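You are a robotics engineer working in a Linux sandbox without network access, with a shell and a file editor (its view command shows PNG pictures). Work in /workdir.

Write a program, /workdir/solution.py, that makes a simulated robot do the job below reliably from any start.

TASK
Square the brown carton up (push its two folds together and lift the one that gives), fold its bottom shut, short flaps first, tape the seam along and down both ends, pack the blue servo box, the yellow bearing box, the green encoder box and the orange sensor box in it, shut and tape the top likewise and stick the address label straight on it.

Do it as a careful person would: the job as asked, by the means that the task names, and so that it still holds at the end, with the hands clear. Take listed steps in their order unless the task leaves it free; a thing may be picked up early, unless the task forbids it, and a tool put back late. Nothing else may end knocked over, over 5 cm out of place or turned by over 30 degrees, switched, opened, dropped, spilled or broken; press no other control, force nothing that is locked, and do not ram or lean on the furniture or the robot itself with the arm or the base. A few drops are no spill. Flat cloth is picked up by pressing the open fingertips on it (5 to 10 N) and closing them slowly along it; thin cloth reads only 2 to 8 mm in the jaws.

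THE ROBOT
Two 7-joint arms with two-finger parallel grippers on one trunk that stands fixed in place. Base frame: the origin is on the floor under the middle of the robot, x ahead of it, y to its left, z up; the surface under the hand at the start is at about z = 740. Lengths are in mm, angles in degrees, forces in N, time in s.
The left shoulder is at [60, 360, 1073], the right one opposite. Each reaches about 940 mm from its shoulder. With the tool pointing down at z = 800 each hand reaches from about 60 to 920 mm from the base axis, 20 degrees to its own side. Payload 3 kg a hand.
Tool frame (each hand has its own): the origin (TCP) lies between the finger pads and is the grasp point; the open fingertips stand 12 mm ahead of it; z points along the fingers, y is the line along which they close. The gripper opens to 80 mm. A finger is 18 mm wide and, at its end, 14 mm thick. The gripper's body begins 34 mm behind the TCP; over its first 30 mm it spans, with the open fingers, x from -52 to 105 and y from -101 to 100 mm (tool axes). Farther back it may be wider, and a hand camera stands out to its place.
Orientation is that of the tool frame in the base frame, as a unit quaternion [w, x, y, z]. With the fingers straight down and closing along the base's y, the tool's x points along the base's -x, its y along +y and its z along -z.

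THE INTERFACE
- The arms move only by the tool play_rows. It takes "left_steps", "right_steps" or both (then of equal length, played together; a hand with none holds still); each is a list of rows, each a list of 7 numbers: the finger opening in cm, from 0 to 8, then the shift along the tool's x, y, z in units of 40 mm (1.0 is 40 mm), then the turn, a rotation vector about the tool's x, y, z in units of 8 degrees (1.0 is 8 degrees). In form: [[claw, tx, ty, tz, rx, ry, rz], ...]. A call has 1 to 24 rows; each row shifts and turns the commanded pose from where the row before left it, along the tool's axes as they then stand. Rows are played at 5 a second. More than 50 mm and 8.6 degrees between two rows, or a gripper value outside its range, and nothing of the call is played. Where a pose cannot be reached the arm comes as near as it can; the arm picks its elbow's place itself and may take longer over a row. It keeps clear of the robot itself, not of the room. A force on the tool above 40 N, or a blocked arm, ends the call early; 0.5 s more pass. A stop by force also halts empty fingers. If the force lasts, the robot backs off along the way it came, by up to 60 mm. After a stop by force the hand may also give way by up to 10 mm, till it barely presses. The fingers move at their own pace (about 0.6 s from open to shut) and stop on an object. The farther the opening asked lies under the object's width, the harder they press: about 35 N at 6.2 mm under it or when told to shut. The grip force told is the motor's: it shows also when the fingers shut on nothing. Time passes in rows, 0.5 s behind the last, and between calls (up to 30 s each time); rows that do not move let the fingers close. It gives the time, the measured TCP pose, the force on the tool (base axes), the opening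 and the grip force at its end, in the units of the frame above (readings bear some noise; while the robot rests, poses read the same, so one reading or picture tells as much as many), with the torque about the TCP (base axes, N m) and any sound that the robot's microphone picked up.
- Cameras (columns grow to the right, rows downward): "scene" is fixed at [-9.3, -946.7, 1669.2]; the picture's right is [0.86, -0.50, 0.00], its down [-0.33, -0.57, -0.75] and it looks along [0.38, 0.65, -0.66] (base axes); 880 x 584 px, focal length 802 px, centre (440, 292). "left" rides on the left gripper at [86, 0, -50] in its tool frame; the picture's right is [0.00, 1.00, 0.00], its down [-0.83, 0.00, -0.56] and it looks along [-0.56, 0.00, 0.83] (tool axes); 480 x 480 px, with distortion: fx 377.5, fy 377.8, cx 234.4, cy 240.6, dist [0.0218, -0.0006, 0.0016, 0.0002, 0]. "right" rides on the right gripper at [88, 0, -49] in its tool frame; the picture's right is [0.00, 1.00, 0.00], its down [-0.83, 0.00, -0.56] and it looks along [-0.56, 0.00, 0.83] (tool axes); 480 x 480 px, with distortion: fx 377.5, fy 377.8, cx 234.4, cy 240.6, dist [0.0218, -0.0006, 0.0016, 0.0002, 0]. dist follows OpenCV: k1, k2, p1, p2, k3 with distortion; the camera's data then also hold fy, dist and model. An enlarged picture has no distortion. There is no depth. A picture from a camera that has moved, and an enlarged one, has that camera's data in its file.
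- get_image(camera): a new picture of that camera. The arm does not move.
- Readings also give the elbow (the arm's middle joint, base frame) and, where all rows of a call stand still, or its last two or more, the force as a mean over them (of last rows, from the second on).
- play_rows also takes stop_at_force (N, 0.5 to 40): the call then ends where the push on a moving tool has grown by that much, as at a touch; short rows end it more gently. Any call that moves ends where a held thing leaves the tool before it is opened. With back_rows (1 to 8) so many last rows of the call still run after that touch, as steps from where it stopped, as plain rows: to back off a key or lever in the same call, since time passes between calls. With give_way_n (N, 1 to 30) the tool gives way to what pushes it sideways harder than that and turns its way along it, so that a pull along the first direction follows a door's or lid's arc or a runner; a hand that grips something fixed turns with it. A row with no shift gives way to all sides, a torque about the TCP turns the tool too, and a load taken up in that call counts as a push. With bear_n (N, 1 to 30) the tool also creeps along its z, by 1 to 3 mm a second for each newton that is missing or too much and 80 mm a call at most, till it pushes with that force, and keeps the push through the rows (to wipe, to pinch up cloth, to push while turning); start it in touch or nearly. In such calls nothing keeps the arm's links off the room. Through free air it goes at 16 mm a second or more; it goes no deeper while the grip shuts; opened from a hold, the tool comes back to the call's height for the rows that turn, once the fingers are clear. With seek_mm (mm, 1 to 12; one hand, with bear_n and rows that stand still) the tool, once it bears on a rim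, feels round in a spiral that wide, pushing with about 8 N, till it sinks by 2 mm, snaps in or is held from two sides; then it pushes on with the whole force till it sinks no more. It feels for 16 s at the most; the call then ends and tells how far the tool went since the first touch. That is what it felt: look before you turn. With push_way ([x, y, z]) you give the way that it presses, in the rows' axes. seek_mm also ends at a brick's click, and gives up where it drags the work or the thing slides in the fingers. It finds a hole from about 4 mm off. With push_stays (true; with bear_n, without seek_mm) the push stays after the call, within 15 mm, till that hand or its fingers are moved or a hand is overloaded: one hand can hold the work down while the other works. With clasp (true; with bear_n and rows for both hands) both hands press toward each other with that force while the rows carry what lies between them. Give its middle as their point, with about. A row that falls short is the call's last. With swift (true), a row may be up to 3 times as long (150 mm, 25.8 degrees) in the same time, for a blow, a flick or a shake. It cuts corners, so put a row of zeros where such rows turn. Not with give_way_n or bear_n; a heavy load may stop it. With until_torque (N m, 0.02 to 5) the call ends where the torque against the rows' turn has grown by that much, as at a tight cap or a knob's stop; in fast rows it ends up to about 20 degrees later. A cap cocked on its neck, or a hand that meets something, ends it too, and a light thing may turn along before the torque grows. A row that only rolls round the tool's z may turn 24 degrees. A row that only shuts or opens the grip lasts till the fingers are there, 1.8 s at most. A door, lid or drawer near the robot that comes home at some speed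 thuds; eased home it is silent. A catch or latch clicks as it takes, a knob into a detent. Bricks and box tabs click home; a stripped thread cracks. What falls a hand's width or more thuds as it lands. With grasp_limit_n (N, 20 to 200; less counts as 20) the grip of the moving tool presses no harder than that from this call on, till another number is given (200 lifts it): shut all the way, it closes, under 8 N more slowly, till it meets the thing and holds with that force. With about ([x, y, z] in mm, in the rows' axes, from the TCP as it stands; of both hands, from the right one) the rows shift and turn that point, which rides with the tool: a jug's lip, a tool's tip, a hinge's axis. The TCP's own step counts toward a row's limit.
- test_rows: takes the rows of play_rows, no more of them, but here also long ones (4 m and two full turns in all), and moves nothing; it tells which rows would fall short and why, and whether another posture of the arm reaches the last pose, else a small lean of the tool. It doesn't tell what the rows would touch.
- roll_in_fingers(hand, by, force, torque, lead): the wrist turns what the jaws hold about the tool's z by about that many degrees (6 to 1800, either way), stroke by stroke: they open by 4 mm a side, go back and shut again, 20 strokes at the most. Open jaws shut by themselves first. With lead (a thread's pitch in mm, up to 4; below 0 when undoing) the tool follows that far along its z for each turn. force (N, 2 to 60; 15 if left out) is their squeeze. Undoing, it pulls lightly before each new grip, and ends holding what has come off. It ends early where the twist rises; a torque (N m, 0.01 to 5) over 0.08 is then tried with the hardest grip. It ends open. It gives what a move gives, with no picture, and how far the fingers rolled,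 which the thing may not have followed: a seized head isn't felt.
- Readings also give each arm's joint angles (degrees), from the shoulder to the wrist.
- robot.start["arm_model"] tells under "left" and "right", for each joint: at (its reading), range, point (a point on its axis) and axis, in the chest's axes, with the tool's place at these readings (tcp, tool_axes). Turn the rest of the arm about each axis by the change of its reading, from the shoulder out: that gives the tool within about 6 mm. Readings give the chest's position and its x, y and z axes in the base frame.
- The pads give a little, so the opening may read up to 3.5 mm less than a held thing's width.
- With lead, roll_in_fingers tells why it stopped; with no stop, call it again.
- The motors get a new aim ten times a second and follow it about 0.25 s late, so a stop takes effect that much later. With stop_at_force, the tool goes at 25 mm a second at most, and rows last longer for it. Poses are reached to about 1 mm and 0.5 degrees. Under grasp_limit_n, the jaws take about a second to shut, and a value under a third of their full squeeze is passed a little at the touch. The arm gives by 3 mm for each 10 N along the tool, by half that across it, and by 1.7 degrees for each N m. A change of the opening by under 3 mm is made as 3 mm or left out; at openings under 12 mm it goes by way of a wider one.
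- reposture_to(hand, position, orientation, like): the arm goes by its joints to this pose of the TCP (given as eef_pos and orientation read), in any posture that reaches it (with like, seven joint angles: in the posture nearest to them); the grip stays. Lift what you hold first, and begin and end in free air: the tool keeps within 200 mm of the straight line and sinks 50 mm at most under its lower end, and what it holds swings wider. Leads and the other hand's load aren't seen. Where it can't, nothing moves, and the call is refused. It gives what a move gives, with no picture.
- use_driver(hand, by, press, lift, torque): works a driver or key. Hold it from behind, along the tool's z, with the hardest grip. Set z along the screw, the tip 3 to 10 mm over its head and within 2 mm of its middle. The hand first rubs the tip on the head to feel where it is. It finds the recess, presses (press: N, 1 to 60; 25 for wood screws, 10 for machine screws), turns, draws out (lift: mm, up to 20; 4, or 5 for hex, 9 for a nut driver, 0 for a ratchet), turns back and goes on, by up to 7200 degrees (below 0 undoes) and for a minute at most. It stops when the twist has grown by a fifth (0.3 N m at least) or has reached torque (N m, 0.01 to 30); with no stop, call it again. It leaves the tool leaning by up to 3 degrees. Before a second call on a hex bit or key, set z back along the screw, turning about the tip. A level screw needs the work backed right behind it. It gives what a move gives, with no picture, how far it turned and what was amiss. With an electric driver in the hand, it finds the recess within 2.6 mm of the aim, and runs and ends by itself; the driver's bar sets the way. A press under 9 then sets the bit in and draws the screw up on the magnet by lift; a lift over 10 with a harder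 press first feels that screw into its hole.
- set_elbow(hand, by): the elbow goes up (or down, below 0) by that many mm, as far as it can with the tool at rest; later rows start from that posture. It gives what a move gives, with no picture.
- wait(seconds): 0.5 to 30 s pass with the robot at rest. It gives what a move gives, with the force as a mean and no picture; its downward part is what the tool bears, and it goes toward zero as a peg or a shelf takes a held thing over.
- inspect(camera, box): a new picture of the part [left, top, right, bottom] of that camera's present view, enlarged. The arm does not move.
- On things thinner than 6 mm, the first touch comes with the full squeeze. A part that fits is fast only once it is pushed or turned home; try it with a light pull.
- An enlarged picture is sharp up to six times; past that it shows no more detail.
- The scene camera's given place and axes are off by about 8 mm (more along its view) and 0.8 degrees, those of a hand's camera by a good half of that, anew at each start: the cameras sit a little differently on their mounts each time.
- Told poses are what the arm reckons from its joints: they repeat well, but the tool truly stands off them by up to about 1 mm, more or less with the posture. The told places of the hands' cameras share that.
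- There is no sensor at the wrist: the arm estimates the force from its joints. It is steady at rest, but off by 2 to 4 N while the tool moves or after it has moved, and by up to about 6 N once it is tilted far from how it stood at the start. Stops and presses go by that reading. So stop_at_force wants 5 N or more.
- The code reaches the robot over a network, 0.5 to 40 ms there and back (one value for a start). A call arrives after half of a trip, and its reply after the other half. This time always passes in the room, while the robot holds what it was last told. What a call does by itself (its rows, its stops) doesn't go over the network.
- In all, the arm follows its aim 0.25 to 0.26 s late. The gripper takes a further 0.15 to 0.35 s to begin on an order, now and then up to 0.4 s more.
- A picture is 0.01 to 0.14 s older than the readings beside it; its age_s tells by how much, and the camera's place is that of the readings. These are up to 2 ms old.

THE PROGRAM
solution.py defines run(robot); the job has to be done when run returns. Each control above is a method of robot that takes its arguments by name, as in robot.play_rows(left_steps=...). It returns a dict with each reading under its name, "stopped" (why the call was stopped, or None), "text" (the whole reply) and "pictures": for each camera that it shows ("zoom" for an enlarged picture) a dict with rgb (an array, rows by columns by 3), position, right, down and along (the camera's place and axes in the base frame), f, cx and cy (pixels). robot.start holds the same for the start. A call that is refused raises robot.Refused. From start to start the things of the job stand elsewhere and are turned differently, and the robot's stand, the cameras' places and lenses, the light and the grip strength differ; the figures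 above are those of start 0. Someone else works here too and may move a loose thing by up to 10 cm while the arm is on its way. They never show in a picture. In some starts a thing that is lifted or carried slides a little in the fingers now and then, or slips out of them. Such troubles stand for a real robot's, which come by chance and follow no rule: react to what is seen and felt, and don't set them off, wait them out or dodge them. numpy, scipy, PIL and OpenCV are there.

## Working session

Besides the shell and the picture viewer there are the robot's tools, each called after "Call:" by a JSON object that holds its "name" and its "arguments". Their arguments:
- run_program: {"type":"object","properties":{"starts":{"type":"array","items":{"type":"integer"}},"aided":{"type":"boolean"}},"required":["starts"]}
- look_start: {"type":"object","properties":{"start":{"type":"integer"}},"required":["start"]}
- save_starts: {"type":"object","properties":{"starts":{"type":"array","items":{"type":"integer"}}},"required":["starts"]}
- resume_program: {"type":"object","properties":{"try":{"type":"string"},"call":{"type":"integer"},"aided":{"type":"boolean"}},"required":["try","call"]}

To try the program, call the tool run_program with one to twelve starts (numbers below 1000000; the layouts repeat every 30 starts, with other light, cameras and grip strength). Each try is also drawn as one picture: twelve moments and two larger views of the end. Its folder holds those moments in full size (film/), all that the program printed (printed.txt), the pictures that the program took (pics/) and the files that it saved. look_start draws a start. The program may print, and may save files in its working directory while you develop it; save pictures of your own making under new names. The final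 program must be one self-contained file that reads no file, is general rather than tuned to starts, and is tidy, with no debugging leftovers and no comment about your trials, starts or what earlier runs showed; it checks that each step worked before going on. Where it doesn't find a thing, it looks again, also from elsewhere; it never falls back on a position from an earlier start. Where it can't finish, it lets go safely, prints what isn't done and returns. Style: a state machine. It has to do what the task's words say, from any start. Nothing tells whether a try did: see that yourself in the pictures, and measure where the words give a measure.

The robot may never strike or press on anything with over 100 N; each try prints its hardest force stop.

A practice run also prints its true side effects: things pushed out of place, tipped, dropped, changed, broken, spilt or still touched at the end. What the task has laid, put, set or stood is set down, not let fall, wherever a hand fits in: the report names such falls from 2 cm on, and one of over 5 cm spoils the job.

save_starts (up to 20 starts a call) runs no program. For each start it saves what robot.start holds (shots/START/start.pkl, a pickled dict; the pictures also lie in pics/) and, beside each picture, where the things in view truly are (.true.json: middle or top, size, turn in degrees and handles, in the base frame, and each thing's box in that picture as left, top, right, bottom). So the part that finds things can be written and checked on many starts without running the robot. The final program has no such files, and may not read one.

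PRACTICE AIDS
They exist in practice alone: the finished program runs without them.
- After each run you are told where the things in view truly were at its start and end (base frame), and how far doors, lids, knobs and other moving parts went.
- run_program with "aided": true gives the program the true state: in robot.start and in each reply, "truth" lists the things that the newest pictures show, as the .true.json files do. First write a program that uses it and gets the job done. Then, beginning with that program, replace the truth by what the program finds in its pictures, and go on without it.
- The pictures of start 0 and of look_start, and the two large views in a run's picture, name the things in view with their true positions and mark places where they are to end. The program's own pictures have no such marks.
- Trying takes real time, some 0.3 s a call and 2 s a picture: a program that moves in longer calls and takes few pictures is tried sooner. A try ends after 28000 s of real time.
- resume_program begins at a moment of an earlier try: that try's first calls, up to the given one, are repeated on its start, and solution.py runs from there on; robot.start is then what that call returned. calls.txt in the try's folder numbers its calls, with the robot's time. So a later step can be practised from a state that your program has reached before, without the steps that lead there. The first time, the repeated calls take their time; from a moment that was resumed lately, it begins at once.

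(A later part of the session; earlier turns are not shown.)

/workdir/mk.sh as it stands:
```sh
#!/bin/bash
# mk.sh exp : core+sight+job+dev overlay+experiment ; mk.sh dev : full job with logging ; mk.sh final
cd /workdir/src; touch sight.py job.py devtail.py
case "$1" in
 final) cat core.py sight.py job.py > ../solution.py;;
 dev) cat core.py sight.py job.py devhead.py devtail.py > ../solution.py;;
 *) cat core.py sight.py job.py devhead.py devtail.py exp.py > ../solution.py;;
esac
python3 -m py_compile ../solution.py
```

```bash
cd /workdir; sed -n 1,360p src/job.py
```

```text
# ---------------------------------------------------------------- the job

FLAT_STATION = (440, -214, -90)    # places for the carton where both arms have room: x, y and heading
BOTTOM_STATION = (440, -213, 90)
TAPE_STATION = (440, -200, 40)
TURN_STATION = (424, -206, 0)
PACK_STATION = (440, -205, 0)
SPARE_STATION = (440, -310, 0)
PARK = {"left": (vec(400, 560, 1120), down(0)), "right": (vec(430, -520, 1120), down(0))}
GUN_GRIP = (vec(52.5, 0, 0), tilted(-X, -10))    # the hand's pose in the gun's axes
BOX_TILT, BOX_DEPTH = 35, 4                      # so held, a box goes to the carton's floor with the hand clear of the walls
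SHUT = 85                                        # a short flap that rests higher would jam the long ones
LABEL_SIDE = -53                                 # from the seam to the label's middle


class Job:
    """A state machine. Each state is a method that names the next one; "survey" checks on the carton between the steps."""

    TRIES = 8

    def __init__(self, robot):
        self.arms = Arms(robot)
        self.lenses = {hand: () for hand in HANDS}
        self.carton = self.last_seen = Carton("lying", *FLAT_STATION, shear=2)
        self.taped = []
        self.packed = {}
        self.blocked = []
        self.holding, self.gun_away = None, False
        self.label = self.gun_home = self.box = None

    def run(self, state="calibrate"):
        visits = Counter()
        while state != "done":
            visits[state, len(self.taped), len(self.packed)] += state != "survey"
            if visits[state, len(self.taped), len(self.packed)] > self.TRIES:
                print(f"Gave up at '{state}'. Not done: {self.undone()}.")
                break
            state = self.step(state)
        for _ in range(self.TRIES):
            state = self.step("recover")
            if state in ("return_gun", "return_box"):
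                self.step(state)
            elif self.step("withdraw") == "done":
                break

    def step(self, state):
        try:
            return getattr(self, state)()
        except Trouble as trouble:
            print(f"{state}: {trouble}")
            if "left the tool" in str(trouble):
                self.holding = None
            return "recover"

    def undone(self):
        steps = ["shutting and taping the bottom"] * ("bottom up" not in self.taped)
        steps += [f"packing the {name} box" for name in BOX_SIZES if name not in self.packed]
        steps += ["shutting and taping the top"] * ("upright" not in self.taped)
        return ", ".join(steps + ["the label"])

    def recover(self):
        """Lifts the hands clear. A thing that is still in the fingers is dealt with first."""
        self.arms.wait(1.5)
        if self.holding != "label" and self.arms.opening("right") < 10:
            self.holding = None
        for hand in sorted(HANDS, key=lambda hand: -self.arms.aim[hand][0][2]):
            if hand == "right" and self.holding:
                self.arms.rise(hand, min(self.arms.aim[hand][0][2] + 110, 1150) if self.holding == "gun" else 1040)
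            else:
                self.arms.grip(hand, self.arms.opening(hand) + 12)
                self.arms.rise(hand, 1040, back=15)
                self.arms.settle(hand, PARK[hand])
        return {"gun": "return_gun", "box": "return_box", "label": "stick_label", None: "survey"}[self.holding]

    def withdraw(self):
        for hand in HANDS:
            self.arms.settle(hand, PARK[hand])
        return "done"

    # ------------------------------------------------------------ looking

    def view(self, hand):
        return View(self.arms.picture(hand), *self.lenses[hand])

    def aim_camera(self, hand, eye, target, yaw=None):
        pose = looking(eye, target, yaw)
        self.arms.settle(hand, pose)
        self.arms.go(hand, (*pose, 80), rest=1 if self.arms.jaws[hand] > 60 else 5)

    def look(self, hand, eye, target, yaw=None):
        self.aim_camera(hand, eye, target, yaw)
        return self.view(hand)

    def look_closely(self, thing):
        """Makes sure that a thing is still under the right hand. Someone may have moved it while the arm was on its way."""
        outlines = [Outlines(self.view("right"))]
        here, around = (evidence(outlines, best_solid(outlines, [thing], swing, reach, least=-1).shape())[1]
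                        for swing, reach in ((4, 9), (9, 45)))
        if here < max(LIKELY, around - 0.2):
            raise Trouble("it is no longer where it was seen")

    def calibrate(self):
        """Finds how the hands' cameras sit and what colour cast they have, and where the label's feeder stands."""
        self.arms.both(lambda hand: (at_height(self.arms.aim[hand][0] - X * 30, 1100), down(0)), [()])
        self.arms.both(PARK.get, [()])
        spot, views = vec(440, 120, 770), []
        for hand in HANDS:
            s = SIGN[hand]
            for eye, yaw in ((vec(400, 120, 1120), 0), (vec(470, 120 + s * 110, 1080), -80 * s),
                             (vec(290, 120 + s * 40, 1030), -10 * s), (vec(470, 120 - s * 60, 1150), 70 * s)):
                self.arms.go(hand, looking(eye, spot, yaw), rest=1)
                views.append((hand, self.view(hand)))
            self.arms.go(hand, PARK[hand])
        mounts, agreeing = mount_errors(views, FEEDER_TOP)
        self.lenses = {hand: (mounts[hand], colour_gains([v for h, v in views if h == hand])) for hand in HANDS}
        self.label = find_label([view for _, view in views[::2]], at_height(spot, FEEDER_TOP), 300)
        return "survey" if agreeing > 15 and self.label else "calibrate"

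    def see_carton(self):
        """Looks at the carton from both sides; if need be again from elsewhere, and for it in any stance."""
        guesses = [self.carton] + [self.last_seen] * (self.last_seen != self.carton)
        for ahead, aside, up in ((-70, 290, 0), (60, 260, 90), (-130, 230, 120)):
            middle = self.carton.centre
            eye = at_height(middle, max(1160, middle[2] + 350) + up)
            for hand in sorted(HANDS, key=lambda hand: SIGN[hand] * (self.arms.aim[hand][0] - middle)[1]):
                self.aim_camera(hand, eye + vec(ahead, aside, 0) * SIGN[hand], middle)
            seen = find_carton([self.view(hand) for hand in HANDS], guesses)
            if seen:
                self.carton = self.last_seen = seen
                return seen
            guesses = [replace(self.carton, stance="lying", heading=-90, shear=shear) for shear in (2, 30, 60, 90)]
            guesses += [replace(self.carton, stance=stance, heading=heading, shear=90)
                        for stance in ("bottom up", "on end", "upright") for heading in (0, 60, 120)]
        raise Trouble("the carton is not to be seen")

    def survey(self):
        """Looks at the carton, and names the step that it needs next."""
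        carton = self.see_carton()
        short, long = min(carton.flaps[:2]), carton.flaps[2:]
        if carton.stance == "lying":
            if carton.shear > 83:
                return "stand_bottom_up"
            return "square" if carton.shear > 8 or carton.near(FLAT_STATION, 12, 5) else "slide_flat"
        if carton.stance in self.taped and self.gun_away:
            return "tidy_gun"
        if carton.stance == "upright" and "upright" in self.taped:
            return "check_label"
        if carton.stance == "on end" or carton.stance in self.taped:
            return "swing" if carton.stance == "bottom up" and not carton.near(TURN_STATION, 25, 10) else "stand_upright"
        if carton.stance == "upright" and len(self.packed) < len(BOX_SIZES):
            return "count_boxes" if max(long) < -42 else "spread_long_flaps"
        if min(long) > 36:
            return "check_tape" if min(long) > 80 else self.before_taping()
        if carton.stance == "bottom up" and short < SHUT:
            return "fold_both_short_flaps"
        if abs(carton.flaps[3 if carton.stance == "bottom up" else 0]) < 10 and not carton.near(TAPE_STATION, 12, 4):
            return "steer"
        return "fold_short_flap" if short < SHUT else "fold_long_flaps"

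    def before_taping(self):
        return "take_gun" if self.carton.near(TAPE_STATION, 22, 8) else "swing"

    # ------------------------------------------------------------ squaring up

    def slide_flat(self):
        """Drags the flat carton under the fingertips of both hands to where both hands have room."""
        def pressing(hand, done, lift=0):
            now = self.carton.toward(FLAT_STATION, done)
            ahead, left, up = (-120, 0, 6.5) if hand == "left" else (120, 35, 9.5)
            point = at_height(now.point(ahead, left, 0), TABLE + up + lift)
            return (*placed(point, tilted(way(now.heading) * -SIGN[hand], 6), TIP_FAR_EDGE), 0)

        self.arms.both(pressing, [(0, 200), (0, 45)])
        self.arms.both(pressing, [(0, 12)], step=15)
        self.arms.both(pressing, [(0,)], step=2.5)
        self.arms.both(pressing, [(done,) for done in np.linspace(0, 1, 7)], step=10, turn=3, rest=1)
        self.arms.both(pressing, [(1, 100)])
        self.carton = self.carton.toward(FLAT_STATION)
        return "survey"

    def square(self):
        """Squeezes the folds till the right one lifts, and bends the walls past square so that they stay.

        The left fingertips have to slide just over the table, so they feel for it first.
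        """
        arms, carton, u = self.arms, self.carton, way(self.carton.heading)

        def travel(shear):
            """The left fingers' lean and travel, and the left fold's: the hand's body nudges the rising wall."""
            lean, slide = np.interp(shear, [50, 75], [0, 14]), np.interp(shear, [20, 70], [0, 95])
            nudge = max(43 * cosd(lean) - z * sind(lean) - (z * cosd(lean) + 43 * sind(lean)) * cosd(shear) / sind(shear)
                        for z in (69, 107))
            return lean, slide, slide + max(nudge, 0)

        first, table = max(carton.shear, 2), TABLE
        origin = at_height(carton.centre, 0) - u * (110 + 80 * cosd(first) + travel(first)[2])

        def pushing(hand, shear, gap=0, lift=0):
            lean, slide, fold = travel(shear)
            squeeze = 0 if gap else np.interp(shear, [8, 20, 40], [19, 10, 5])
            if hand == "left":
                point = origin + u * (slide + 0.6 * squeeze - gap) + Z * (table + 2.5 + 20 * sind(lean) + lift)
                return (*placed(point, tilted(-u, gap - lean), TIP_FAR_EDGE), 60)
            point = origin + u * (220 + fold + 160 * cosd(shear) - 0.4 * squeeze + gap)
            point += Z * (TABLE + 6.4 + 160 * sind(shear) + lift)
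            return (*placed(point, tilted(u, np.interp(shear, [30, 90], [8, 48])), vec(-9, 0, 2)), 60)

        arms.settle("right", pushing("right", first, 8, 250), [-30, 0, 30, 150, 60, 40, -120])
        arms.both(pushing, [(first, 8, 70)])
        arms.both(pushing, [(first, 8, 12), (first, 7, 5)], step=15)
        if first < 20:
            arms.go("left", pushing("left", first, 7, -5.5), step=2, rest=1)
            p, r = arms.pose("left")
            table = min((p + r @ TIP_FAR_EDGE)[2], TABLE + 3)
        arms.both(pushing, [(first, 5)], step=6, rest=1)
        arms.trim()
        arms.both(pushing, [(first,)], step=10, rest=1)
        if first < 20:
            arms.both(pushing, [(s,) for s in (4, 6, 8, 12, 20) if s > first], step=10, turn=4, rest=1)
            if sum(np.linalg.norm(arms.pose(hand)[0] - arms.aim[hand][0]) for hand in HANDS) > 13:
                arms.both(pushing, [(12,), (first,), (first, 8)], step=10)
                raise Trouble("the fold did not give")
        arms.both(pushing, [(s,) for s in (30, 40, 50, 60, 70, 80, 90, 97) if s > first], step=10, turn=4, rest=1)
        p, r = arms.aim["left"]
        arms.go("left", (p - u * 30 + Z * 10, r), (p - u * 90 + Z * 170, r), (vec(450, 130, 1050), r))
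        p, r = arms.aim["right"]

        def arc(shear):
            return p + 160 * (u * (cosd(shear) - cosd(101)) + Z * (sind(shear) - sind(101))), r

        arms.go("right", *map(arc, (110, 120, 128, 134, 137)), step=12, rest=2)
        arms.wait(8)
        arms.go("right", *map(arc, (128, 120, 110, 100, 93)), step=12, rest=1)
        arms.shift("right", u * 15 + Z * 60)
        x, y, _ = origin + u * (110 + travel(97)[2])
        self.carton = replace(carton, x=x, y=y, shear=90)
        return "survey"

    # ------------------------------------------------------------ moving the carton

    def clasp_and_turn(self, goal, axes, contact, turn, hands, height):
        """Takes the carton between the fingertips of both hands, lifts it, turns it and sets it down.

        axes: the heading from the right hand to the left one, at the start and at the end.
        contact: how far ahead of the carton's middle and above it the fingertips press.
        turn: about the line between the hands; above 0, the top goes away from the robot.
        hands: half their distance, their tilts, their roll at the start and their opening.
        height: that of the carton's middle, by how much of the turn is done.
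        """
        arms, start = self.arms, self.carton
        half, tilts, roll, opening = hands

        def clasping(hand, done, z, gap=0):
            axis = way(axes[0] + (axes[1] - axes[0]) * done)
            inward, swing, tilt = -SIGN[hand] * axis, rot(axis, turn * done), tilts[HANDS.index(hand)]
            middle = at_height(start.centre + (goal.centre - start.centre) * done, z)
            middle += swing @ (np.cross(axis, Z) * contact[0] + Z * contact[1])
            r = swing @ rot(axis, roll) @ frame(inward * cosd(tilt) - Z * sind(tilt), Z)
            return (*placed(middle - inward * (half + gap), r, TIP_CAMERA_EDGE), opening)

        z0, z1 = start.centre[2], goal.centre[2]
        for hand in HANDS:
            like = [15, 5, 20, 135, 115, 70, roll + 20] if hand == "left" else [-20, 10, -10, 130, 60, 110, roll + 20]
            arms.settle(hand, clasping(hand, 0, z0 + 190, 50), like)
        arms.both(clasping, [(0, z0 + 60, 25), (0, z0, 14)])
        arms.both(clasping, [(0, z0)], step=6, rest=2)
        self.carton = goal
        try:
            arms.both(clasping, [(done, height(done)) for done in np.linspace(0, 1, 13)], step=10, turn=3)
        except Trouble:
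            arms.both(lambda hand: (arms.aim[hand][0] - Z * 45, arms.aim[hand][1]), [()], step=3, stop_at_force=5)
            raise
        arms.both(clasping, [(1, z1)], step=5, rest=2)
        arms.both(clasping, [(1, z1, 11)], step=5, rest=1)
        arms.both(clasping, [(1, z1 + 40, 13), (1, z1 + 150, 60)])

    def stand_bottom_up(self):
        self.clasp_and_turn(Carton("bottom up", *BOTTOM_STATION), (self.carton.heading + 180, 90), (-22, 48), 90,
                            (109.5, (0, 0), -15, 26), lambda done: np.interp(done, [0, 0.08, 0.92, 1], [853, 910, 910, 900]))
        return "survey"

    def stand_upright(self):
        """Turns the carton over in two quarter turns, by way of its end."""
        axes = (self.carton.heading + 90, 90)
        if self.carton.stance == "bottom up":
            self.clasp_and_turn(Carton("on end", *TURN_STATION).moved(-8, 0, 0), axes, (28, 15), -90, (78.5, (11, 0), 65, 50),
                                lambda done: TABLE + 12 + 131 * cosd(90 * done) + 114 * sind(90 * done))
        else:
            self.clasp_and_turn(Carton("upright", *PACK_STATION), axes, (35, 25), -90, (78.5, (10, 10), 70, 30),
                                lambda done: TABLE + 12 + 114 * cosd(90 * done) + 53 * sind(90 * done))
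        return "survey"

    def swing(self):
        """Slides the shut carton round between the fingertips of both hands, to where it is taped or turned over."""
        station = TURN_STATION if self.carton.stance in self.taped else TAPE_STATION

        def caging(hand, done, gap=0, lift=0):
            now = self.carton.toward(station, done)
            point = now.point(0, SIGN[hand] * (SIDE + 2 + gap), LID - 22 + lift)
            return (*placed(point, tilted(way(now.heading + 90) * SIGN[hand], -22), TIP_FAR_EDGE), 70)

        self.arms.both(caging, [(0, 15, 100), (0, 12, 20)])
        self.arms.both(caging, [(0, 8), (0,)], step=6)
        self.arms.both(caging, [(done,) for done in np.linspace(0, 1, 9)], step=9, turn=3, rest=1)
        self.arms.both(caging, [(1, 12), (1, 20, 100)], step=15)
        self.carton = self.carton.toward(station)
        return "survey"

    def steer(self, station=TAPE_STATION):
        """Slides the carton by a flap that still stands straight."""
        side, radius, rim = (-90, SIDE, LONG_HINGE + 81) if self.carton.stance == "bottom up" else (0, END, SHORT_HINGE + 80)

        def pinching(done, lift=0):
            now = self.carton.toward(station, done)
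            return now.centre + way(now.heading + side) * radius + Z * (rim - 14 + lift), down(now.heading + side + 90)

        self.arms.go("right", (*pinching(0, 60), 50))
        self.arms.go("right", pinching(0), step=20)
        self.arms.grip("right", 0)
        self.arms.go("right", *map(pinching, np.linspace(0, 1, 8)), step=9, turn=3, rest=2)
        self.arms.grip("right", 50)
        self.arms.shift("right", Z * 70)
        self.carton = self.carton.toward(station)
        return "survey"

    def make_room(self):
        """Takes the carton away from a box that has come to lie under its flap."""
        return self.steer(SPARE_STATION)

    # ------------------------------------------------------------ flaps

    def fold_both_short_flaps(self):
        """Bends the short flaps well past shut, so that they spring back no further than that.

        The empty carton would slide from one hand, so both push, each with its inner finger.
        """
        carton = self.carton

        def pushing(hand, inward, up):
            return carton.point(SIGN[hand] * (164 - inward), 0, SHORT_HINGE + 12 + up), down(carton.heading - 90), 80

        self.arms.both(pushing, [(-30, 120), (-15, 50)])
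        self.arms.both(pushing, [(10, 48), (28, 30), (34, 4), (32, -14), (27, -30)], step=10, rest=1)
        self.arms.wait(6)
        self.arms.both(pushing, [(28, -10), (25, 10), (10, 30), (-10, 50)], step=10)
        self.arms.both(pushing, [(-20, 110)])
        self.carton = carton.with_flap(0, 88).with_flap(1, 88)
        return "survey"

    def fold_short_flap(self):
        """The same for one short flap of the packed carton."""
        carton, r = self.carton, tilted(way(self.carton.heading + 90), 10)
        which = 0 if carton.flaps[0] < SHUT else 1

        def pushing(inward, up):
            return (*placed(carton.point((1, -1)[which] * (END - inward), 0, SHORT_HINGE + up), r, TIP_FAR_EDGE), 0)

        self.arms.settle("right", PARK["right"])
        self.arms.go("left", pushing(-35, 140), pushing(-25, 72))
```

```bash
cd /workdir; sed -n 361,800p src/job.py
```

```text
        path = [(-14, 72), (5, 70), (28, 58), (46, 32), (54, 4), (52, -15), (38, -38)]
        self.arms.go("left", *[pushing(*point) for point in path], step=10, rest=1)
        self.arms.wait(5)
        self.arms.go("left", *[pushing(*point) for point in ((49, -24), (56, -8), (58, 10))], step=12)
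        self.arms.go("left", pushing(58, 140))
        self.carton = carton.with_flap(which, 88)
        return "survey"

    def fold_long_flaps(self):
        """Presses both long flaps shut for a while; they spring back about half way."""
        carton, lean = self.carton, 22

        def pushing(hand, radius, angle, gap=2, back=0):
            out = way(carton.heading + 90) * SIGN[hand]

            def ray(a):
                return Z * cosd(a) - out * sind(a)

            reach = ray(angle) * radius if angle >= -lean else ray(angle) * 81 - ray(-lean) * (81 - radius)
            point = carton.point(0, SIDE * SIGN[hand], LONG_HINGE) + reach + gap * ray(angle - 90) + back * ray(-lean)
            return (*placed(point, tilted(out, -lean), TIP_FAR_EDGE if angle < 68 else TIP_CAMERA_EDGE), 70)

        first = min(carton.flaps[2:]) - 16
        self.arms.both(pushing, [(62, first, 2, 100)])
        self.arms.both(pushing, [(62, first)], step=20)
        angles = [a for a in (-55, -40, -22, 0, 15, 30, 45, 60, 75) if a > first + 6]
        self.arms.both(pushing, [(np.interp(a, [0, 60, 75], [62, 48, 34]), a) for a in angles], step=10)
        self.arms.both(pushing, [(30, 90), (30, 90, -4)], step=3, rest=1)
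        self.arms.wait(4)
        self.arms.both(pushing, [(35, 70), (50, 45), (60, 20, 10), (60, 0, 20, 80)], step=15)
        self.carton = replace(carton, flaps=(88, 88, 50, 50))
        return "survey"

    def spread_long_flaps(self):
        """Bends the long flaps outward, which makes room for a hand in the carton."""
        carton = self.carton

        def pushing(hand, radius, angle, gap=1.5):
            out = way(carton.heading + 90) * SIGN[hand]
            point = carton.point(0, SIGN[hand] * (SIDE + radius * sind(angle) - gap * cosd(angle)),
                                 LONG_HINGE + radius * cosd(angle) + gap * sind(angle))
            return (*placed(point, tilted(out, -15), TIP_CAMERA_EDGE if angle < 50 else TIP_FAR_EDGE), 70)

        self.arms.both(pushing, [(140, 0, 16), (60, 0, 16)])
        self.arms.both(pushing, [(60, angle) for angle in (0, 15, 30, 45, 60, 75, 92)], step=10, rest=1)
        self.arms.wait(3)
        self.arms.both(pushing, [(60, 65), (60, 40), (70, 20, 10), (130, 0, 0)], step=15)
        self.carton = replace(carton, flaps=(0, 0, -52, -52))
        return "survey"

    # ------------------------------------------------------------ taping

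    @staticmethod
    def at_gun(gun, pitch=0, lift=0):
        """The hand's pose on a gun that is tipped up on its nose by pitch."""
        nose, axes = gun.centre + gun.axes @ GUN_NOSE + Z * lift, gun.axes @ rot(Y, pitch)
        return nose + axes @ (GUN_GRIP[0] - GUN_NOSE), axes @ GUN_GRIP[1]

    def see_gun(self, spot):
        """Looks at a spot with the hand turned both ways, which cancels what is left of the camera's error."""
        return find_gun([self.look("right", spot - way(yaw) * 60 + Z * 370, spot, yaw) for yaw in (100, -80)])

    def take_gun(self):
        """Tips the gun up on its nose before lifting it: held flat, it would droop in the jaws."""
        spots = (vec(435, -535, 770), vec(435, -430, 770), vec(520, -640, 770))
        gun = next(filter(None, map(self.see_gun, spots)), None)
        if gun is None:
            raise Trouble("the tape gun is not to be seen")
        self.arms.settle("right", self.at_gun(gun, 0, 220), [-45, 0, 35, 150, 60, 40, -70])
        self.arms.go("right", self.at_gun(gun, 0, 50), rest=1)
        self.look_closely(gun)
        self.arms.go("right", (*self.at_gun(gun, 0, 40), 42))
        if self.arms.go("right", self.at_gun(gun), step=5, stop_at_force=10):
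            raise Trouble("something is in the way of the fingers")
        if abs(self.arms.grip("right", 0) - gun.size[1]) > 3:
            raise Trouble("the fingers missed the handle")
        self.holding, self.gun_away, self.gun_home = "gun", True, self.gun_home or gun
        self.arms.go("right", *[self.at_gun(gun, pitch) for pitch in range(5, 61, 5)], step=20)
        self.arms.go("right", self.at_gun(gun, 60, 200), step=20)
        return "tape"

    def return_gun(self):
        gun = self.gun_home
        self.arms.go("right", self.at_gun(gun, 60, 220), self.at_gun(gun, 60, 20), step=30)
        self.arms.go("right", self.at_gun(gun, 60, 1), step=8)
        self.arms.go("right", *[self.at_gun(gun, pitch, 1) for pitch in (*range(55, 0, -5), 2, 0)], step=20, rest=1)
        self.arms.grip("right", 42)
        self.holding, self.gun_away = None, False
        self.arms.go("right", self.at_gun(gun, 10, 10), self.at_gun(gun, 30, 180))
        return "survey"

    def tidy_gun(self):
        """Puts the gun back after it has slipped out of the fingers on its way there."""
        self.take_gun()
        return "return_gun"

    def tape(self):
        """Rolls the tape up the far end, along the seam and down the near end, while the left hand holds the flaps."""
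        arms, carton, lid = self.arms, self.carton, self.carton.point(0, 0, LID)
        toward, left = -way(carton.heading), way(carton.heading + 90)

        def rolling(along, up, lean, aside=0):
            shaft = -Z * cosd(lean) - toward * sind(lean)
            axes = frame(-left, shaft)
            return lid + toward * along + Z * up - left * aside + axes @ (GUN_GRIP[0] - ROLLER), axes @ GUN_GRIP[1]

        def roll(*path, step=6):
            arms.go("right", *[rolling(*point) for point in path], step=step, turn=4, rest=1)

        clear = rolling(-140, 110, 10, 130)
        arms.go("right", clear)
        arms.settle("right", clear, [-35, 30, 36, 95, 57, 100, 55])
        hold, r = lid + toward * 92 + Z * 12, tilted(toward, -8)
        arms.settle("left", (hold + Z * 150 + left * 60, r), [55, 25, -15, 105, 10, 55, 80])
        arms.go("left", (hold + Z * 110, r, 56), (hold + Z * 65, r))
        arms.go("left", (hold - Z * 6, r), step=10, rest=2)
        arms.go("right", rolling(-140, 70, 10), rolling(-138, 20, 10))
        roll((-132, -50, 10), step=15)
        roll((-114, -50, 10))
        roll((-110, -5, 10))
        roll((-113, 3, 12), (-113, 9, 17), (-111, 12.5, 21), (-106, 12, 23), (-104, 8.5, 23), (-95, 8, 23))
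        arms.shift("left", Z * 30, step=10)
        hold, r = lid + left * 63, tilted(left, -32)
        arms.go("left", (hold + Z * 60 + left * 40, r, 40), placed(hold + Z * 15, r, TIP_CAMERA_EDGE))
        arms.go("left", placed(hold - Z * 8, r, TIP_CAMERA_EDGE), step=6, rest=2)
        roll((-70, 7.5, 25), (-25, 7, 32), step=8)
        arms.settle("right", arms.aim["right"], [-5, 0, -3, 138, 57, 105, 0])
        roll((0, 6.5, 35), (60, 6, 45), (106, 4, 56), step=8)
        roll((114, 5, 64), (120, 3, 72), (125, 0, 78), (131, -3, 82), (132, -10, 82))
        roll((126, -12, 82), (121, -13, 82), (119, -52, 80))
        roll((135, -50, 75))
        arms.shift("left", Z * 25, step=15)
        arms.go("left", (hold + Z * 150 + left * 60, tilted(left, 5)))
        roll((140, -45, 50), (150, -40, 35), (160, 0, 25), (160, 40, 20), (160, 80, 10))
        self.carton = replace(carton, flaps=TAPED_DOWN)
        return "return_gun"

    def check_tape(self):
        """The tape has to lie all along the seam and well down both ends."""
        carton, seam, tails = self.carton, [], []
        for hand, end in SIGN.items():
            view = self.look(hand, carton.point(215 * end, 110 * end, 290), carton.point(90 * end, 0, 40))
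            seam.append(taped_places(view, carton, [(ahead, LID) for ahead in range(-100, 101, 10)]))
            tails.append(taped_places(view, carton, [(end * (END + 3), LID - below) for below in range(12, 41, 4)]))
        if not (np.any(seam, axis=0).all() and np.all(tails)):
            print("check_tape: the tape falls short")
            return self.before_taping()
        self.taped.append(carton.stance)
        return "survey"

    # ------------------------------------------------------------ packing

    def see_boxes(self, spot):
        """Looks at a spot from three sides. Notes the boxes that lie in the carton, and gives the others."""
        self.arms.settle("left", PARK["left"])
        outlines = [Outlines(self.look("right", spot + offset, spot, 0))
                    for offset in (vec(-100, -35, 310), vec(0, -150, 310), vec(80, -65, 330))]
        seen = {name: find_box(outlines, name) for name in BOX_SIZES if name not in self.packed}
        self.packed.update({name: box for name, box in seen.items() if box and self.carton.holds(box)})
        return {name: box for name, box in seen.items() if box and name not in self.packed}

    def count_boxes(self):
        if self.box:
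            self.see_boxes(self.carton.centre)
        return "pick_box" if len(self.packed) < len(BOX_SIZES) else "survey"

    @staticmethod
    def at_box(box, side, lift=0):
        return at_height(box.centre, box.top - BOX_DEPTH + lift), tilted(way(side), BOX_TILT)

    def find_boxes(self):
        """The boxes that are still to be packed. Where they have strayed, they are looked at again from close by."""
        for spot in (vec(390, 135, 770), vec(400, -30, 770), vec(370, 280, 770), vec(540, 0, 770), vec(430, -420, 770)):
            boxes = self.see_boxes(spot)
            if boxes:
                middle = np.mean([box.centre for box in boxes.values()], axis=0)
                return boxes if np.linalg.norm(middle - spot) < 105 else self.see_boxes(middle) or boxes
        return {}

    def grips(self, boxes):
        """The ways to take one of the boxes, the best first: the box, the camera's side, the width in the jaws,
        and the room between the hand and the carton."""
        feeder = Solid(at_height(self.label.centre + self.label.axes[:, 0] * 34, TABLE), self.label.axes, vec(145, 120, 152), [])
        carton = Solid(self.carton.centre, rot(Z, self.carton.heading), vec(228, 296, 256), [])
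        shoulder = self.arms.chest + self.arms.model["left"]["point"][1]
        ranked = []
        for order, box in enumerate(boxes.values()):
            obstacles = [carton, feeder] + [other for other in boxes.values() if other is not box]
            for across, turn in itertools.product(np.argsort(abs(box.axes[2]))[:2], (90, -90)):
                side, width = wrap(heading_of(box.axes[:, across]) + turn + 90) - 90, box.size[across]
                p, r = self.at_box(box, side)
                hand, wrist = p + hand_outline(width + 22) @ r.T, p - 245 * r[:, 2]
                rooms = [obstacle.distance(hand).min() for obstacle in obstacles] + [math.dist(wrist[:2], shoulder[:2]) - 205]
                failed = sum(np.linalg.norm(centre - box.centre) < 10 and abs(side - old) < 30 for centre, old in self.blocked)
                if -200 < side < 20:
                    ranked.append(((failed, -min(*rooms, 3), order, abs(side)), (box, side, width, rooms[0])))
        return [grip for _, grip in sorted(ranked, key=lambda each: each[0])]

    def pick_box(self):
        arms, boxes = self.arms, self.find_boxes()
        box, side, width, room = self.grips(boxes)[0] if boxes else (None, 0, 0, 0)
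        if room <= 0 and not self.carton.near(SPARE_STATION, 30, 20):
            return "make_room"
        if box is None:
            raise Trouble("no further box is to be seen")
        self.blocked.append((box.centre, side))
        arms.settle("right", self.at_box(box, side, 200))
        arms.go("right", self.at_box(box, side, 60), rest=1)
        self.look_closely(box)
        arms.go("right", (*self.at_box(box, side, 35), width + 22))
        arms.go("right", self.at_box(box, side), step=4, stop_at_force=7)
        if arms.pose("right")[0][2] > box.top + 2:
            raise Trouble("something is in the way of the fingers")
        if abs(arms.grip("right", 0, limit=25) - width) > 5:
            raise Trouble("the fingers missed the box")
        self.blocked.pop()
        self.holding, self.box = "box", (box, side, width)
        arms.go("right", self.at_box(box, side, 60), step=15)
        arms.go("right", self.at_box(box, side, 210), step=30)
        return "stow_box"

    def set_box_down(self, pose):
        """Lowers the box till it is felt to stand, about at this pose of the hand, and lets go."""
        arms, (p, r) = self.arms, pose
        if abs(arms.opening("right") - self.box[2]) > 5:
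            raise Trouble("the box has slipped")
        if not arms.go("right", (p + Z * 14, r), step=10, stop_at_force=10):
            arms.go("right", (p - Z * 14, r), step=3, stop_at_force=7)
        if arms.pose("right")[0][2] > p[2] + 16:
            raise Trouble("something is in the way of the box")
        arms.grip("right", self.box[2] + 12)
        self.holding = None
        arms.go("right", (at_height(p, 990), r), step=15)

    def stow_box(self):
        """The hand is nearly as wide as the carton is long, so the boxes go into two stacks across its middle."""
        carton, (box, side, _) = self.carton, self.box

        def floor(column):
            spot = carton.point(0, 39 * column, 0)
            under = [each.top for each in self.packed.values() if each.distance(at_height(spot, each.centre[2])) < 22]
            return max(under, default=TABLE + 7.5)

        column = min((-1, 1), key=floor)
        start, spot = self.arms.aim["right"][0], carton.point(0, 39 * column, 0)
        swing = carton.heading - 180 - 90 * column - side
        self.arms.go("right", *[(at_height(start + (spot - start) * done, 990), tilted(way(side + swing * done), BOX_TILT))
                                for done in np.linspace(0, 1, 7)], step=30)
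        clear_of_flap = [25, -15, -5, 153, 52, 42, 69] if column > 0 else [-8, -9, 35, 143, -27, 65, -47]
        self.arms.settle("right", self.arms.aim["right"], clear_of_flap)
        height = 2 * (box.top - box.centre[2])
        self.set_box_down((at_height(spot, floor(column) + height - BOX_DEPTH), self.arms.aim["right"][1]))
        return "survey"

    def return_box(self):
        box, side, _ = self.box
        self.arms.settle("right", self.at_box(box, side, 230))
        self.set_box_down(self.at_box(box, side))
        return "survey"

    # ------------------------------------------------------------ the label

    @staticmethod
    def at_label(tip, ahead, pitch):
        """The pose whose fingertips are at tip, one over the other, pointing ahead and pitched down."""
        return placed(tip, frame(ahead * cosd(pitch) - Z * sind(pitch), np.cross(ahead, Z)), TIP)

    def take_label(self):
        """Pinches the end of the label that stands out over its feeder, and peels it off."""
        arms, spot = self.arms, self.label.centre
        arms.settle("left", PARK["left"])
        eyes = (vec(-40, -110, 300), vec(-100, -20, 265))
        label = find_label([self.look("right", spot + eye, spot, 0) for eye in eyes], spot, 130)
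        if label is None:
            raise Trouble("the label is not to be seen")
        ahead = way(label.heading)
        p, r = self.at_label(label.centre - ahead * 19 + Z * 6, ahead, 42)
        back = -r[:, 2]
        arms.go("right", (vec(450, -50, 1080), down(90)), (p + back * 60 + Z * 100, r, 40), (p + back * 40, r))
        arms.go("right", (p, r), step=10, rest=1)
        arms.grip("right", 0)
        self.holding = "label"
        arms.go("right", (p + back * 10 + Z * 15, r), (p + back * 25 + Z * 40, r), (p + back * 40 + Z * 60, r), step=5)
        arms.go("right", (at_height(p + back * 40, 1000), r))
        return "stick_label"

    def stick_label(self):
        """Lays the label lengthwise on a long flap, its free end first, and presses it on."""
        arms, carton = self.arms, self.carton

        def laying(behind, up):
            return self.at_label(carton.point(behind - 35, LABEL_SIDE, LID + up), -way(carton.heading), 70)

        arms.go("right", laying(10, 160))
        arms.settle("right", laying(10, 160))
        arms.go("right", laying(10, 75), step=20)
        path = ((13, 66), (26, 57), (36, 50), (44, 41), (49, 30), (52, 16))
        arms.go("right", *[laying(*point) for point in path], step=5, rest=1)
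        arms.grip("right", 14)
        self.holding = None
        arms.go("right", laying(60, 13), laying(72, 15), laying(72, 60), step=4)
        middle, r = carton.point(0, LABEL_SIDE, LID + 12), down(carton.heading - 90)
        for opening in (0, 26, 50):
            arms.go("right", (middle + Z * 12, r, opening), step=20, rest=3)
            arms.go("right", (middle - Z * 8, r), step=2, stop_at_force=8)
            arms.go("right", (middle + Z * 12, r), step=12)
        arms.shift("right", Z * 120)
        return "survey"

    def check_label(self):
        carton = self.carton
        spot = carton.point(0, LABEL_SIDE, LID)
        eyes = (vec(-80, -40, 300), vec(10, -130, 300))
        label = find_label([self.look("right", spot + eye, spot, 0) for eye in eyes], spot, 70)
        if label is None:
            return "take_label"
        askew = abs(wrap(label.heading - carton.heading, 180))
        print("The carton is packed, taped and labelled." if askew < 6 else f"Not done: the label is {askew:.0f} degrees askew.")
        return "done"


def run(robot):
    Job(robot).run()
```

```bash
cd /workdir; cat t8.py; cat rs.py; cat src/devhead.py src/devtail.py; ls runs | tail -30
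```

```text
from off import *
vs={int(v['file'][-7:-4]):v for v in load(sys.argv[1])}
show([np.ascontiguousarray(np.rot90(vs[int(n)]['pic']['rgb'],2)) for n in sys.argv[2:]],4,330 if len(sys.argv)>4 else 480)
# rs.py run k [STOP_AT] [FORCE_STATE]: build a dev solution that resumes at state #k of a run
import sys,glob,pickle,base64,os,subprocess
d=glob.glob('/workdir/runs/'+sys.argv[1]+'*')[0]; raw=open(d+'/state%03d.pkl'%int(sys.argv[2]),'rb').read(); st=pickle.loads(raw)
subprocess.run(['/workdir/mk.sh',os.environ.get('MK','dev')])
with open('/workdir/solution.py','a') as f:
    f.write('\nRESUME=%r\n'%base64.b64encode(raw).decode())
    if len(sys.argv)>3 and sys.argv[3]: f.write('STOP_AT=%r\n'%sys.argv[3])
    if len(sys.argv)>4: f.write('FORCE_STATE=%r\n'%sys.argv[4])
print('try',os.path.basename(d),'call',st['call'],st['state'])
# ======== DEV overlay (logging, dumps) ========
import builtins, pickle, time, traceback
np.set_printoptions(precision=1,suppress=True,linewidth=200)
def log(*a):
    with open('log.txt','a') as f: builtins.print(*a,file=f)
DEV=dict(n=0,tag='',truth={},calls=0,verbose=True)
def note_truth(r):
    if r.get('truth'):
        DEV['truth']={t['name'].replace('brown carton ',''):t for t in r['truth']}
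def flapstate():
    t=DEV['truth']
    return ' '.join(''.join(w[0] for w in n.split())+'=%g'%t[n]['now'] for n in sorted(t) if 'now' in t[n] and abs(t[n]['now'])>.5)
_play,_settle,_grip=Arms.play,Arms.settle,Arms.grip
def _line(s,hs,what):
    note_truth(s.reply)
    for k in s.reply:
        if 'joints allow' not in k and not k.startswith(('left_','right_','chest','hardest')) and k not in('clock','stopped','text','pictures','truth','stops so far'): log('  ??',k,str(s.reply[k])[:200])
    if s.reply['stopped']: log('  stopped:',s.reply['stopped'][:200])
    fr=traceback.extract_stack()[:-2]
    who=[f for f in fr if f.name not in('go','both','shift','play','<lambda>')][-1]
    for h in hs:
        p,R=s.pose(h)
        log('%.1f'%s.reply['clock'],'%s:%d'%(who.name,who.lineno),what+h[0],np.round(s.aim[h][0]).astype(int),'e',p-s.aim[h][0],'F',s.force(h),'op',s.opening(h),*(['gf',s.reply[h+'_gripper_force']] if what=='G' else []),'q',np.round(s.reply[h+'_joint angles']).astype(int).tolist())
def play(s,paths,*a,**k):
    try: return _play(s,paths,*a,**k)
    finally: _line(s,paths,'')
def settle(s,h,*a,**k):
    try: return _settle(s,h,*a,**k)
    finally: _line(s,[h],'S')
def grip(s,h,*a,**k):
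    try: return _grip(s,h,*a,**k)
    finally: _line(s,[h],'G')
def picture(s,hand):
    r=s.robot.get_image(camera=hand); pic=r['pictures'][hand]; note_truth(r)
    DEV['n']+=1
    meta={k:v for k,v in pic.items() if k!='rgb'}
    with open('v%03d.pkl'%DEV['n'],'wb') as f:
        pickle.dump(dict(meta=meta,png=cv2.imencode('.png',pic['rgb'])[1].tobytes(),hand=hand,tag=DEV['tag'],truth=r.get('truth'),pose=s.pose(hand),opening=s.opening(hand),other=s.pose([h for h in HANDS if h!=hand][0])),f)
    return pic
Arms.play,Arms.settle,Arms.grip,Arms.picture=play,settle,grip,picture

class Counting:
    def __init__(s,robot): s.robot=robot; s.start=robot.start; s.Refused=robot.Refused
    def __getattr__(s,name):
        f=getattr(s.robot,name)
        def call(**k):
            try: r=f(**k)
            except s.robot.Refused as e: log('  REFUSED',name,str(e)[:200]); raise
            DEV['calls']+=1
            if 'left_eef_pos' in r: DEV['moved']=DEV['calls']
            return r
        return call
_view=Job.view
def view(s,hand):
    v=_view(s,hand); v.T=dict(DEV['truth']); v.n=DEV['n']; return v
Job.view=view
def freeze(v):
    if isinstance(v,(Carton,Solid)): return ('@'+type(v).__name__,dict(v.__dict__))
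    if isinstance(v,dict): return {k:freeze(x) for k,x in v.items()}
    if isinstance(v,(list,tuple)): return type(v)(freeze(x) for x in v)
    return v
def thaw(v):
    if isinstance(v,tuple) and len(v)==2 and isinstance(v[0],str) and v[0][0]=='@': return globals()[v[0][1:]](**v[1])
    if isinstance(v,dict): return {k:thaw(x) for k,x in v.items()}
    if isinstance(v,(list,tuple)): return type(v)(thaw(x) for x in v)
    return v
class StopHere(Exception): pass
_step=Job.step
def step(s,state):
    DEV['tag']='calib' if state=='calibrate' else state; DEV['k']=DEV.get('k',0)+1; DEV['job']=s
    log('== #%d'%DEV['k'],state,'t=%.0f'%s.arms.reply['clock'],'call',DEV.get('moved',0),'cpu %.0f'%time.process_time())
    with open('state%03d.pkl'%DEV['k'],'wb') as f: pickle.dump(dict(job={k:freeze(v) for k,v in s.__dict__.items() if k!='arms'},state=state,aim=s.arms.aim,jaws=s.arms.jaws,call=DEV.get('moved',0),n=DEV['n'],k=DEV['k'],model=s.arms.model,chest=s.arms.chest),f)
    stop=globals().get('STOP_AT')
    if stop and eval(stop,dict(globals(),s=s,state=state,k=DEV['k'])): raise StopHere
    if state=='recover':
        DEV['recovers']=DEV.get('recovers',0)+1
        if DEV['recovers']>globals().get('MAX_RECOVER',99): s.view('left'); s.view('right'); raise StopHere
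    return _step(s,state)
Job.step=step
def print(*a): builtins.print(*a); log('  PRINT',*a)
def run(robot):
    robot=Counting(robot); state='calibrate'
    if 'RESUME' in globals():
        import base64
        d=pickle.loads(base64.b64decode(RESUME)); robot.start=dict(robot.start,arm_model=d['model']); robot.start['chest position']=d['chest']
    job=Job(robot)
    if 'RESUME' in globals():
        job.__dict__.update({k:thaw(v) for k,v in d['job'].items()})
        job.arms.aim,job.arms.jaws=d['aim'],d['jaws']; DEV.update(calls=d['call'],moved=d['call'],n=d['n'],k=d['k']-1); state=globals().get('FORCE_STATE',d['state'])
    try: globals().get('experiment',Job.run)(job,state)
    except StopHere: pass
def merged(views):
    T={}
    for v in views: T.update(v.T)
    return T
def true_carton(T,guess):
    P=lambda n: vec(*T[n]['pivot'])
    parts={n:t for n,t in T.items() if 'pivot' in t}
    k=T.get('brown carton')
    for end,stance in (('bottom','bottom up'),('top','upright')):
        fl={n.split()[0]:t for n,t in parts.items() if end+' flap' in n}
        zc=Carton(stance,0,0,0).centre[2]
        if ({'front','back'}<=set(fl) or {'left','right'}<=set(fl)) and all(abs(t['pivot'][2]-zc-49)<9 for t in fl.values()):
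            pv={n:at_height(t['pivot'],0) for n,t in fl.items()}
            if 'front' in fl and 'back' in fl: c=(pv['front']+pv['back'])/2; h=heading_of(pv['front']-pv['back'])+90
            if 'left' in fl and 'right' in fl: c=(pv['left']+pv['right'])/2; h=heading_of(pv['left']-pv['right'])
            h=wrap(h-45,180)+45; ang=[90.]*4
            for n,t in fl.items():
                d=pv[n]-c; ang[int(np.argmax([d@way(h),-d@way(h),d@way(h+90),-d@way(h+90)]))]=t['now']
            return Carton(stance,c[0],c[1],h,90,tuple(ang))
    if 'right wall' in parts and abs(T['right wall']['axis'][2])<.2:
        w=-vec(*T['right wall']['axis']); u=np.cross(w,Z); sh=T['right wall']['now']
        if abs(P('right wall')[2]-743)<6 and abs(wrap(heading_of(u)+90))<50:
            if sh<10 and 'back wall' in T: u=unit(at_height(P('back wall')-P('right wall'),0))
            c=P('right wall')+unit(u)*(80*cosd(sh)-110); return Carton('lying',c[0],c[1],heading_of(u),sh)
    if k and abs(k['centre'][2]-854)<6:
        w=[n for n in parts if n.endswith('wall')]; a=vec(*T[w[0]]['axis']); h=wrap(heading_of(a),180); kc=vec(*k['centre']); n=way(h+90)
        c=kc+n*82*np.sign((vec(*T[w[0]]['centre'])-kc)@n); return Carton('on end',c[0],c[1],h)
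    log('  no truth',{n:(t.get('pivot'),t.get('now')) for n,t in parts.items()},k)
def fmt(c): return c and '%s %.1f %.1f h%.1f s%.0f %s'%(c.stance,c.x,c.y,c.heading,c.shear,np.round(c.flaps).astype(int).tolist())
def fs(b): return b and '%s h%.1f tilt %.0f'%(b.centre,b.heading,math.degrees(math.acos(min(1,abs(b.axes[2]).max()))))
def ft(T,name):
    t=[v for n,v in T.items() if n.startswith(name)]
    return t and '%s h%s tilt %s'%(t[0]['centre'],t[0].get('yaw'),t[0].get('tilt'))
_find_carton=find_carton
def find_carton(views,guesses):
    T=merged(views); t0=time.process_time()
    try: t=true_carton(T,guesses[0]) if T else None
    except Exception as e: t=None
    with open('c%03d.pkl'%views[-1].n,'wb') as f: pickle.dump(dict(views=[v.n for v in views],guesses=[g.__dict__ for g in guesses],truth=t and t.__dict__),f)
    seen=_find_carton(views,guesses)
    log('  CARTON v%d'%views[-1].n,'seen',fmt(seen),'%.2f'%evidence([Outlines(v) for v in views],seen.shape())[1] if seen else '','| true',fmt(t),'| %.0fs'%(time.process_time()-t0))
    return seen
_find_gun,_find_box,_find_label,_closely,_taped=find_gun,find_box,find_label,Job.look_closely,taped_places
def share(views,b): return '%.2f'%evidence([Outlines(v) for v in views],b.shape())[1] if b else ''
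def find_gun(vs):
    view=vs[-1]; g=_find_gun(vs); t=view.T.get('red tape gun')
    log('  GUN v%d'%view.n,fs(g),share(vs,g),'| true',t and (vec(*t['centre'])-88*way(t['yaw'])-17.5*way(t['yaw']+90),t['yaw'],t['tilt'])); return g
def find_box(outlines,name):
    b=_find_box(outlines,name); vs=[o.view for o in outlines]
    log('  BOX v%d'%vs[-1].n,name,fs(b),share(vs,b),'| true',ft(merged(vs),name)); return b
def find_label(vs,*a):
    b=_find_label(vs,*a); log('  LABEL v%d'%vs[-1].n,fs(b),share(vs,b),'| true',ft(merged(vs),'address label')); return b
_best_solid=best_solid
def best_solid(*a,**k):
    DEV['best']=_best_solid(*a,**k); return DEV['best']
def look_closely(s,thing,*a,**k):
    try: return _closely(s,thing,*a,**k)
    finally: log('  CLOSE v%d'%DEV['n'],fs(thing),'->',fs(DEV['best']))
Job.look_closely=look_closely
def taped_places(view,carton,places):
    r=_taped(view,carton,places); log('  TAPE v%d'%view.n,''.join('#' if x else '.' for x in r)); return r
067_start37
068_start37
069_start37
070_start37
071_start22
071_start3
071_start34
072_start16
072_start34
072_start35
072_start37
072_start39
072_start40
072_start41
072_start42
072_start43
072_start44
073_start16
074_start45
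074_start46
074_start47
074_start48
074_start49
074_start50
074_start51
074_start52
074_start53
074_start54
074_start55
074_start56
```

```bash
cd /workdir; cat dryrun.py | head -80; ls shots | head -40; cat shots/0/*.true.json 2>/dev/null | head -5; ls shots/0
```

```text
import dry,sys,traceback,builtins
from dry import *
PAR['lim']=.005
np.set_printoptions(precision=0,suppress=True,linewidth=200)
exec(open('src/core.py').read()+open('src/sight.py').read()+open('src/job.py').read())
LEAF=[(733,-203,-94),(737,-201,-96),(721,-183,-98),(725,-206,-74),(743,-173,-73),(732,-191,-84),(735,-181,-80),(720,-189,-85),(756,-238,-101)]
def seg(a,b,n,r): return [np.r_[a+(b-a)*t,r] for t in np.linspace(0,1,n)]
def body(h,q,op):
    p,R,P,A=fk(h,q); T=lambda *v:p+R@vec(*v)
    arm=seg(P[1],P[3],5,62)+seg(P[3]-50*A[3],P[3]+50*A[3],2,60)+seg(P[3],P[5],7,55)+seg(P[5]-55*A[5],P[5]+55*A[5],3,52)+seg(T(0,0,-150),T(0,0,-245),3,48)
    hand=[x for z in(-54,-88) for x in seg(T(0,-80,z),T(0,80,z),7,21)]+seg(T(100,-8,-55),T(100,8,-55),2,19)+seg(T(-36,0,-72),T(-36,0,-82),2,17)
    fing=[x for s in(-1,1) for x in seg(T(0,s*(op/2+7),3),T(0,s*(op/2+12),-30),3,9)]
    return np.array(arm),np.array(hand),np.array(fing)
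def gun(h,q):
    if h!='right' or not(STATE[0]=='tape' and robot.op[h]<25): return np.zeros((0,4))
    p,R=fk(h,q)[:2]; T=lambda *g:p+R@GUN_GRIP[1].T@(vec(*g)-vec(5.5,0,0)-GUN_GRIP[0])
    return np.array(seg(T(-50,0,0),T(60,0,0),5,14)+[np.r_[T(130+37*cosd(a),26+37*sind(a),z),18] for a in range(0,360,45) for z in(-10,10)]+seg(T(235,-34,-13),T(235,-34,13),2,13))
def shoulder(h,q):
    G=gun(h,q)
    if not len(G): return 999
    p,R,P,A=fk(h,q); S=np.array(seg(P[1]-70*A[1],P[1]+70*A[1],7,60)+seg(P[1]-Z*250,P[1],6,62)+seg(P[1],P[3],5,62))
    return (np.linalg.norm(G[:,None,:3]-S[None,:,:3],axis=2)-G[:,None,3]-S[None,:,3]).min()
def boxd(S,c,R,half):
    d=np.abs((S[:,:3]-c)@R)-half; return (np.linalg.norm(np.maximum(d,0),axis=1)+np.minimum(d.max(1),0)-S[:,3]).min()
def leaf(S):
    out=[]
    for x,y,yaw in LEAF:
        u=way(yaw); w=np.cross(Z,u); e=Z*cosd(30)+w*sind(30); out.append(boxd(S,vec(x,y,740)-102*w+e*153,np.column_stack([u,e,np.cross(u,e)]),vec(210,153,1)))
    return min(out)
def cartond(S,c):
    if c.stance=='lying': return boxd(S,c.centre,rot(Z,c.heading),vec(110+80*abs(cosd(c.shear)),131,c.centre[2]-740))
    if c.stance=='on end': return boxd(S,c.centre+way(c.heading)*39,rot(Z,c.heading),vec(92,84,114))
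    up=51+81*max(cosd(f) for f in c.flaps); lo=c.centre[2]-740
    return boxd(S,c.centre+Z*(up-lo)/2,rot(Z,c.heading),vec(114,84,(up+lo)/2))
robot=Dry(int(sys.argv[2]) if len(sys.argv)>2 else 1); job=Job(robot); ONLY=sys.argv[1].split(',') if len(sys.argv)>1 and sys.argv[1] else None
STATE=['']
def report(hs,what,carton):
    tr=robot.trace[:]; robot.trace.clear()
    if ONLY and STATE[0] not in ONLY or not tr: return
    who=[f for f in traceback.extract_stack()[:-2] if f.name not in('go','both','shift','play','<lambda>','glide')][-1]
    for h in hs:
        o=[k for k in HANDS if k!=h][0]; m={}
        for t in tr[::2]+tr[-1:]:
            a,b,f=body(h,t[h],robot.op[h]); S=np.r_[a,b,f,gun(h,t[h])]; O=np.concatenate(body(o,t[o],robot.op[o])); AB=np.r_[a[5:],b]
            v=dict(butt=shoulder(h,t[h]),lim=np.minimum(t[h]-LO,HI-t[h]).min(),arms=(np.linalg.norm(S[:,None,:3]-O[None,:,:3],axis=2)-S[:,None,3]-O[None,:,3]).min(),leaf=leaf(S),gun=boxd(AB,vec(470,-515,769),np.eye(3),vec(150,75,29)),board=boxd(AB,vec(385,135,765),np.eye(3),vec(105,120,25)),feed=boxd(AB,vec(595,120,778),np.eye(3),vec(95,100,38)),table=(AB[:,2]-AB[:,3]).min()-740,carton=cartond(S,carton))
            for k in v: m[k]=min(m.get(k,1e9),v[k])
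        e=np.linalg.norm(fk(h,robot.q[h])[0]-job.arms.aim[h][0]); q=robot.q[h]
        lim=dict(butt=60,lim=10,arms=60,leaf=20,gun=15,board=15,feed=15,table=15,carton=25)
        bad=' '.join('%s=%d'%(k,m[k]) for k in m if m[k]<lim[k] and (k!='carton' or what=='S' or who.name in('aim_camera',)))+(' ERR %.0f'%e if e>2 else '')+(' DRIFT' if abs(q[2])>62 else '')
        if bad or ONLY: builtins.print('  %s:%d'%(who.name,who.lineno),what+h[0],job.arms.aim[h][0],'q',np.round(q).astype(int).tolist(),bad)
_p,_s=Arms.play,Arms.settle
def play(s,paths,*a,**k): r=_p(s,paths,*a,**k); report(paths,'',job.carton); return r
def settle(s,h,*a,**k): _s(s,h,*a,**k); report([h],'S',job.carton)
Arms.play,Arms.settle=play,settle
Job.view=lambda s,h:None
_step=Job.step
def step(s,st):
    if st!='survey': builtins.print('==',st,'t=%d'%robot.t)
    STATE[0]=st; SEEN.add(st); return _step(s,st)
Job.step=step
import os
ENV=lambda k,d:[float(x) for x in os.environ.get(k,d).split(',')]
mount_errors=lambda *v:({h:np.zeros(6) for h in HANDS},999)
colour_gains=lambda v:1
Outlines=lambda v:None
CARTON=ENV('CARTON','400,-190,-110'); job.carton=job.last_seen=Carton('lying',*CARTON,2)
find_carton=lambda v,g:g[0]
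G=ENV('GUN','440,-535,5')
find_gun=lambda v:replace(gun_model(),centre=vec(G[0],G[1],769)-88*way(G[2])-17.5*way(G[2]+90),axes=rot(Z,G[2]))
SL=dict(blue=(-45,47),green=(-45,-37),orange=(49,-37),yellow=(49,48)); B=ENV('BOARD','385,135,-92')
BOXES={n:replace(box_model(n),centre=vec(B[0],B[1],749+BOX_SIZES[n][2]/2)+way(B[2])*SL[n][0]+way(B[2]+90)*SL[n][1],axes=rot(Z,B[2])) for n in SL}
find_box=lambda v,n:BOXES[n]
L=ENV('LABEL','555,110,0')
SEEN=set()
find_label=lambda v,z,r:Solid(vec(L[0],L[1],z[2]),rot(Z,L[2] if z[2]==FEEDER_TOP else job.carton.heading),vec(75,50,.1),[]) if z[2]==FEEDER_TOP or 'stick_label' in SEEN else None
best_solid=lambda o,seeds,*a,**k:seeds[0]
evidence=lambda *a:(1,1)
taped_places=lambda v,c,p:np.ones(len(p),bool)
_grip=Arms.grip
def grip(s,h,op,**k):
0
1
10
11
12
13
14
15
16
17
18
19
2
20
21
22
23
24
25
26
27
28
29
3
4
5
6
7
8
9
pics
start.pkl
```

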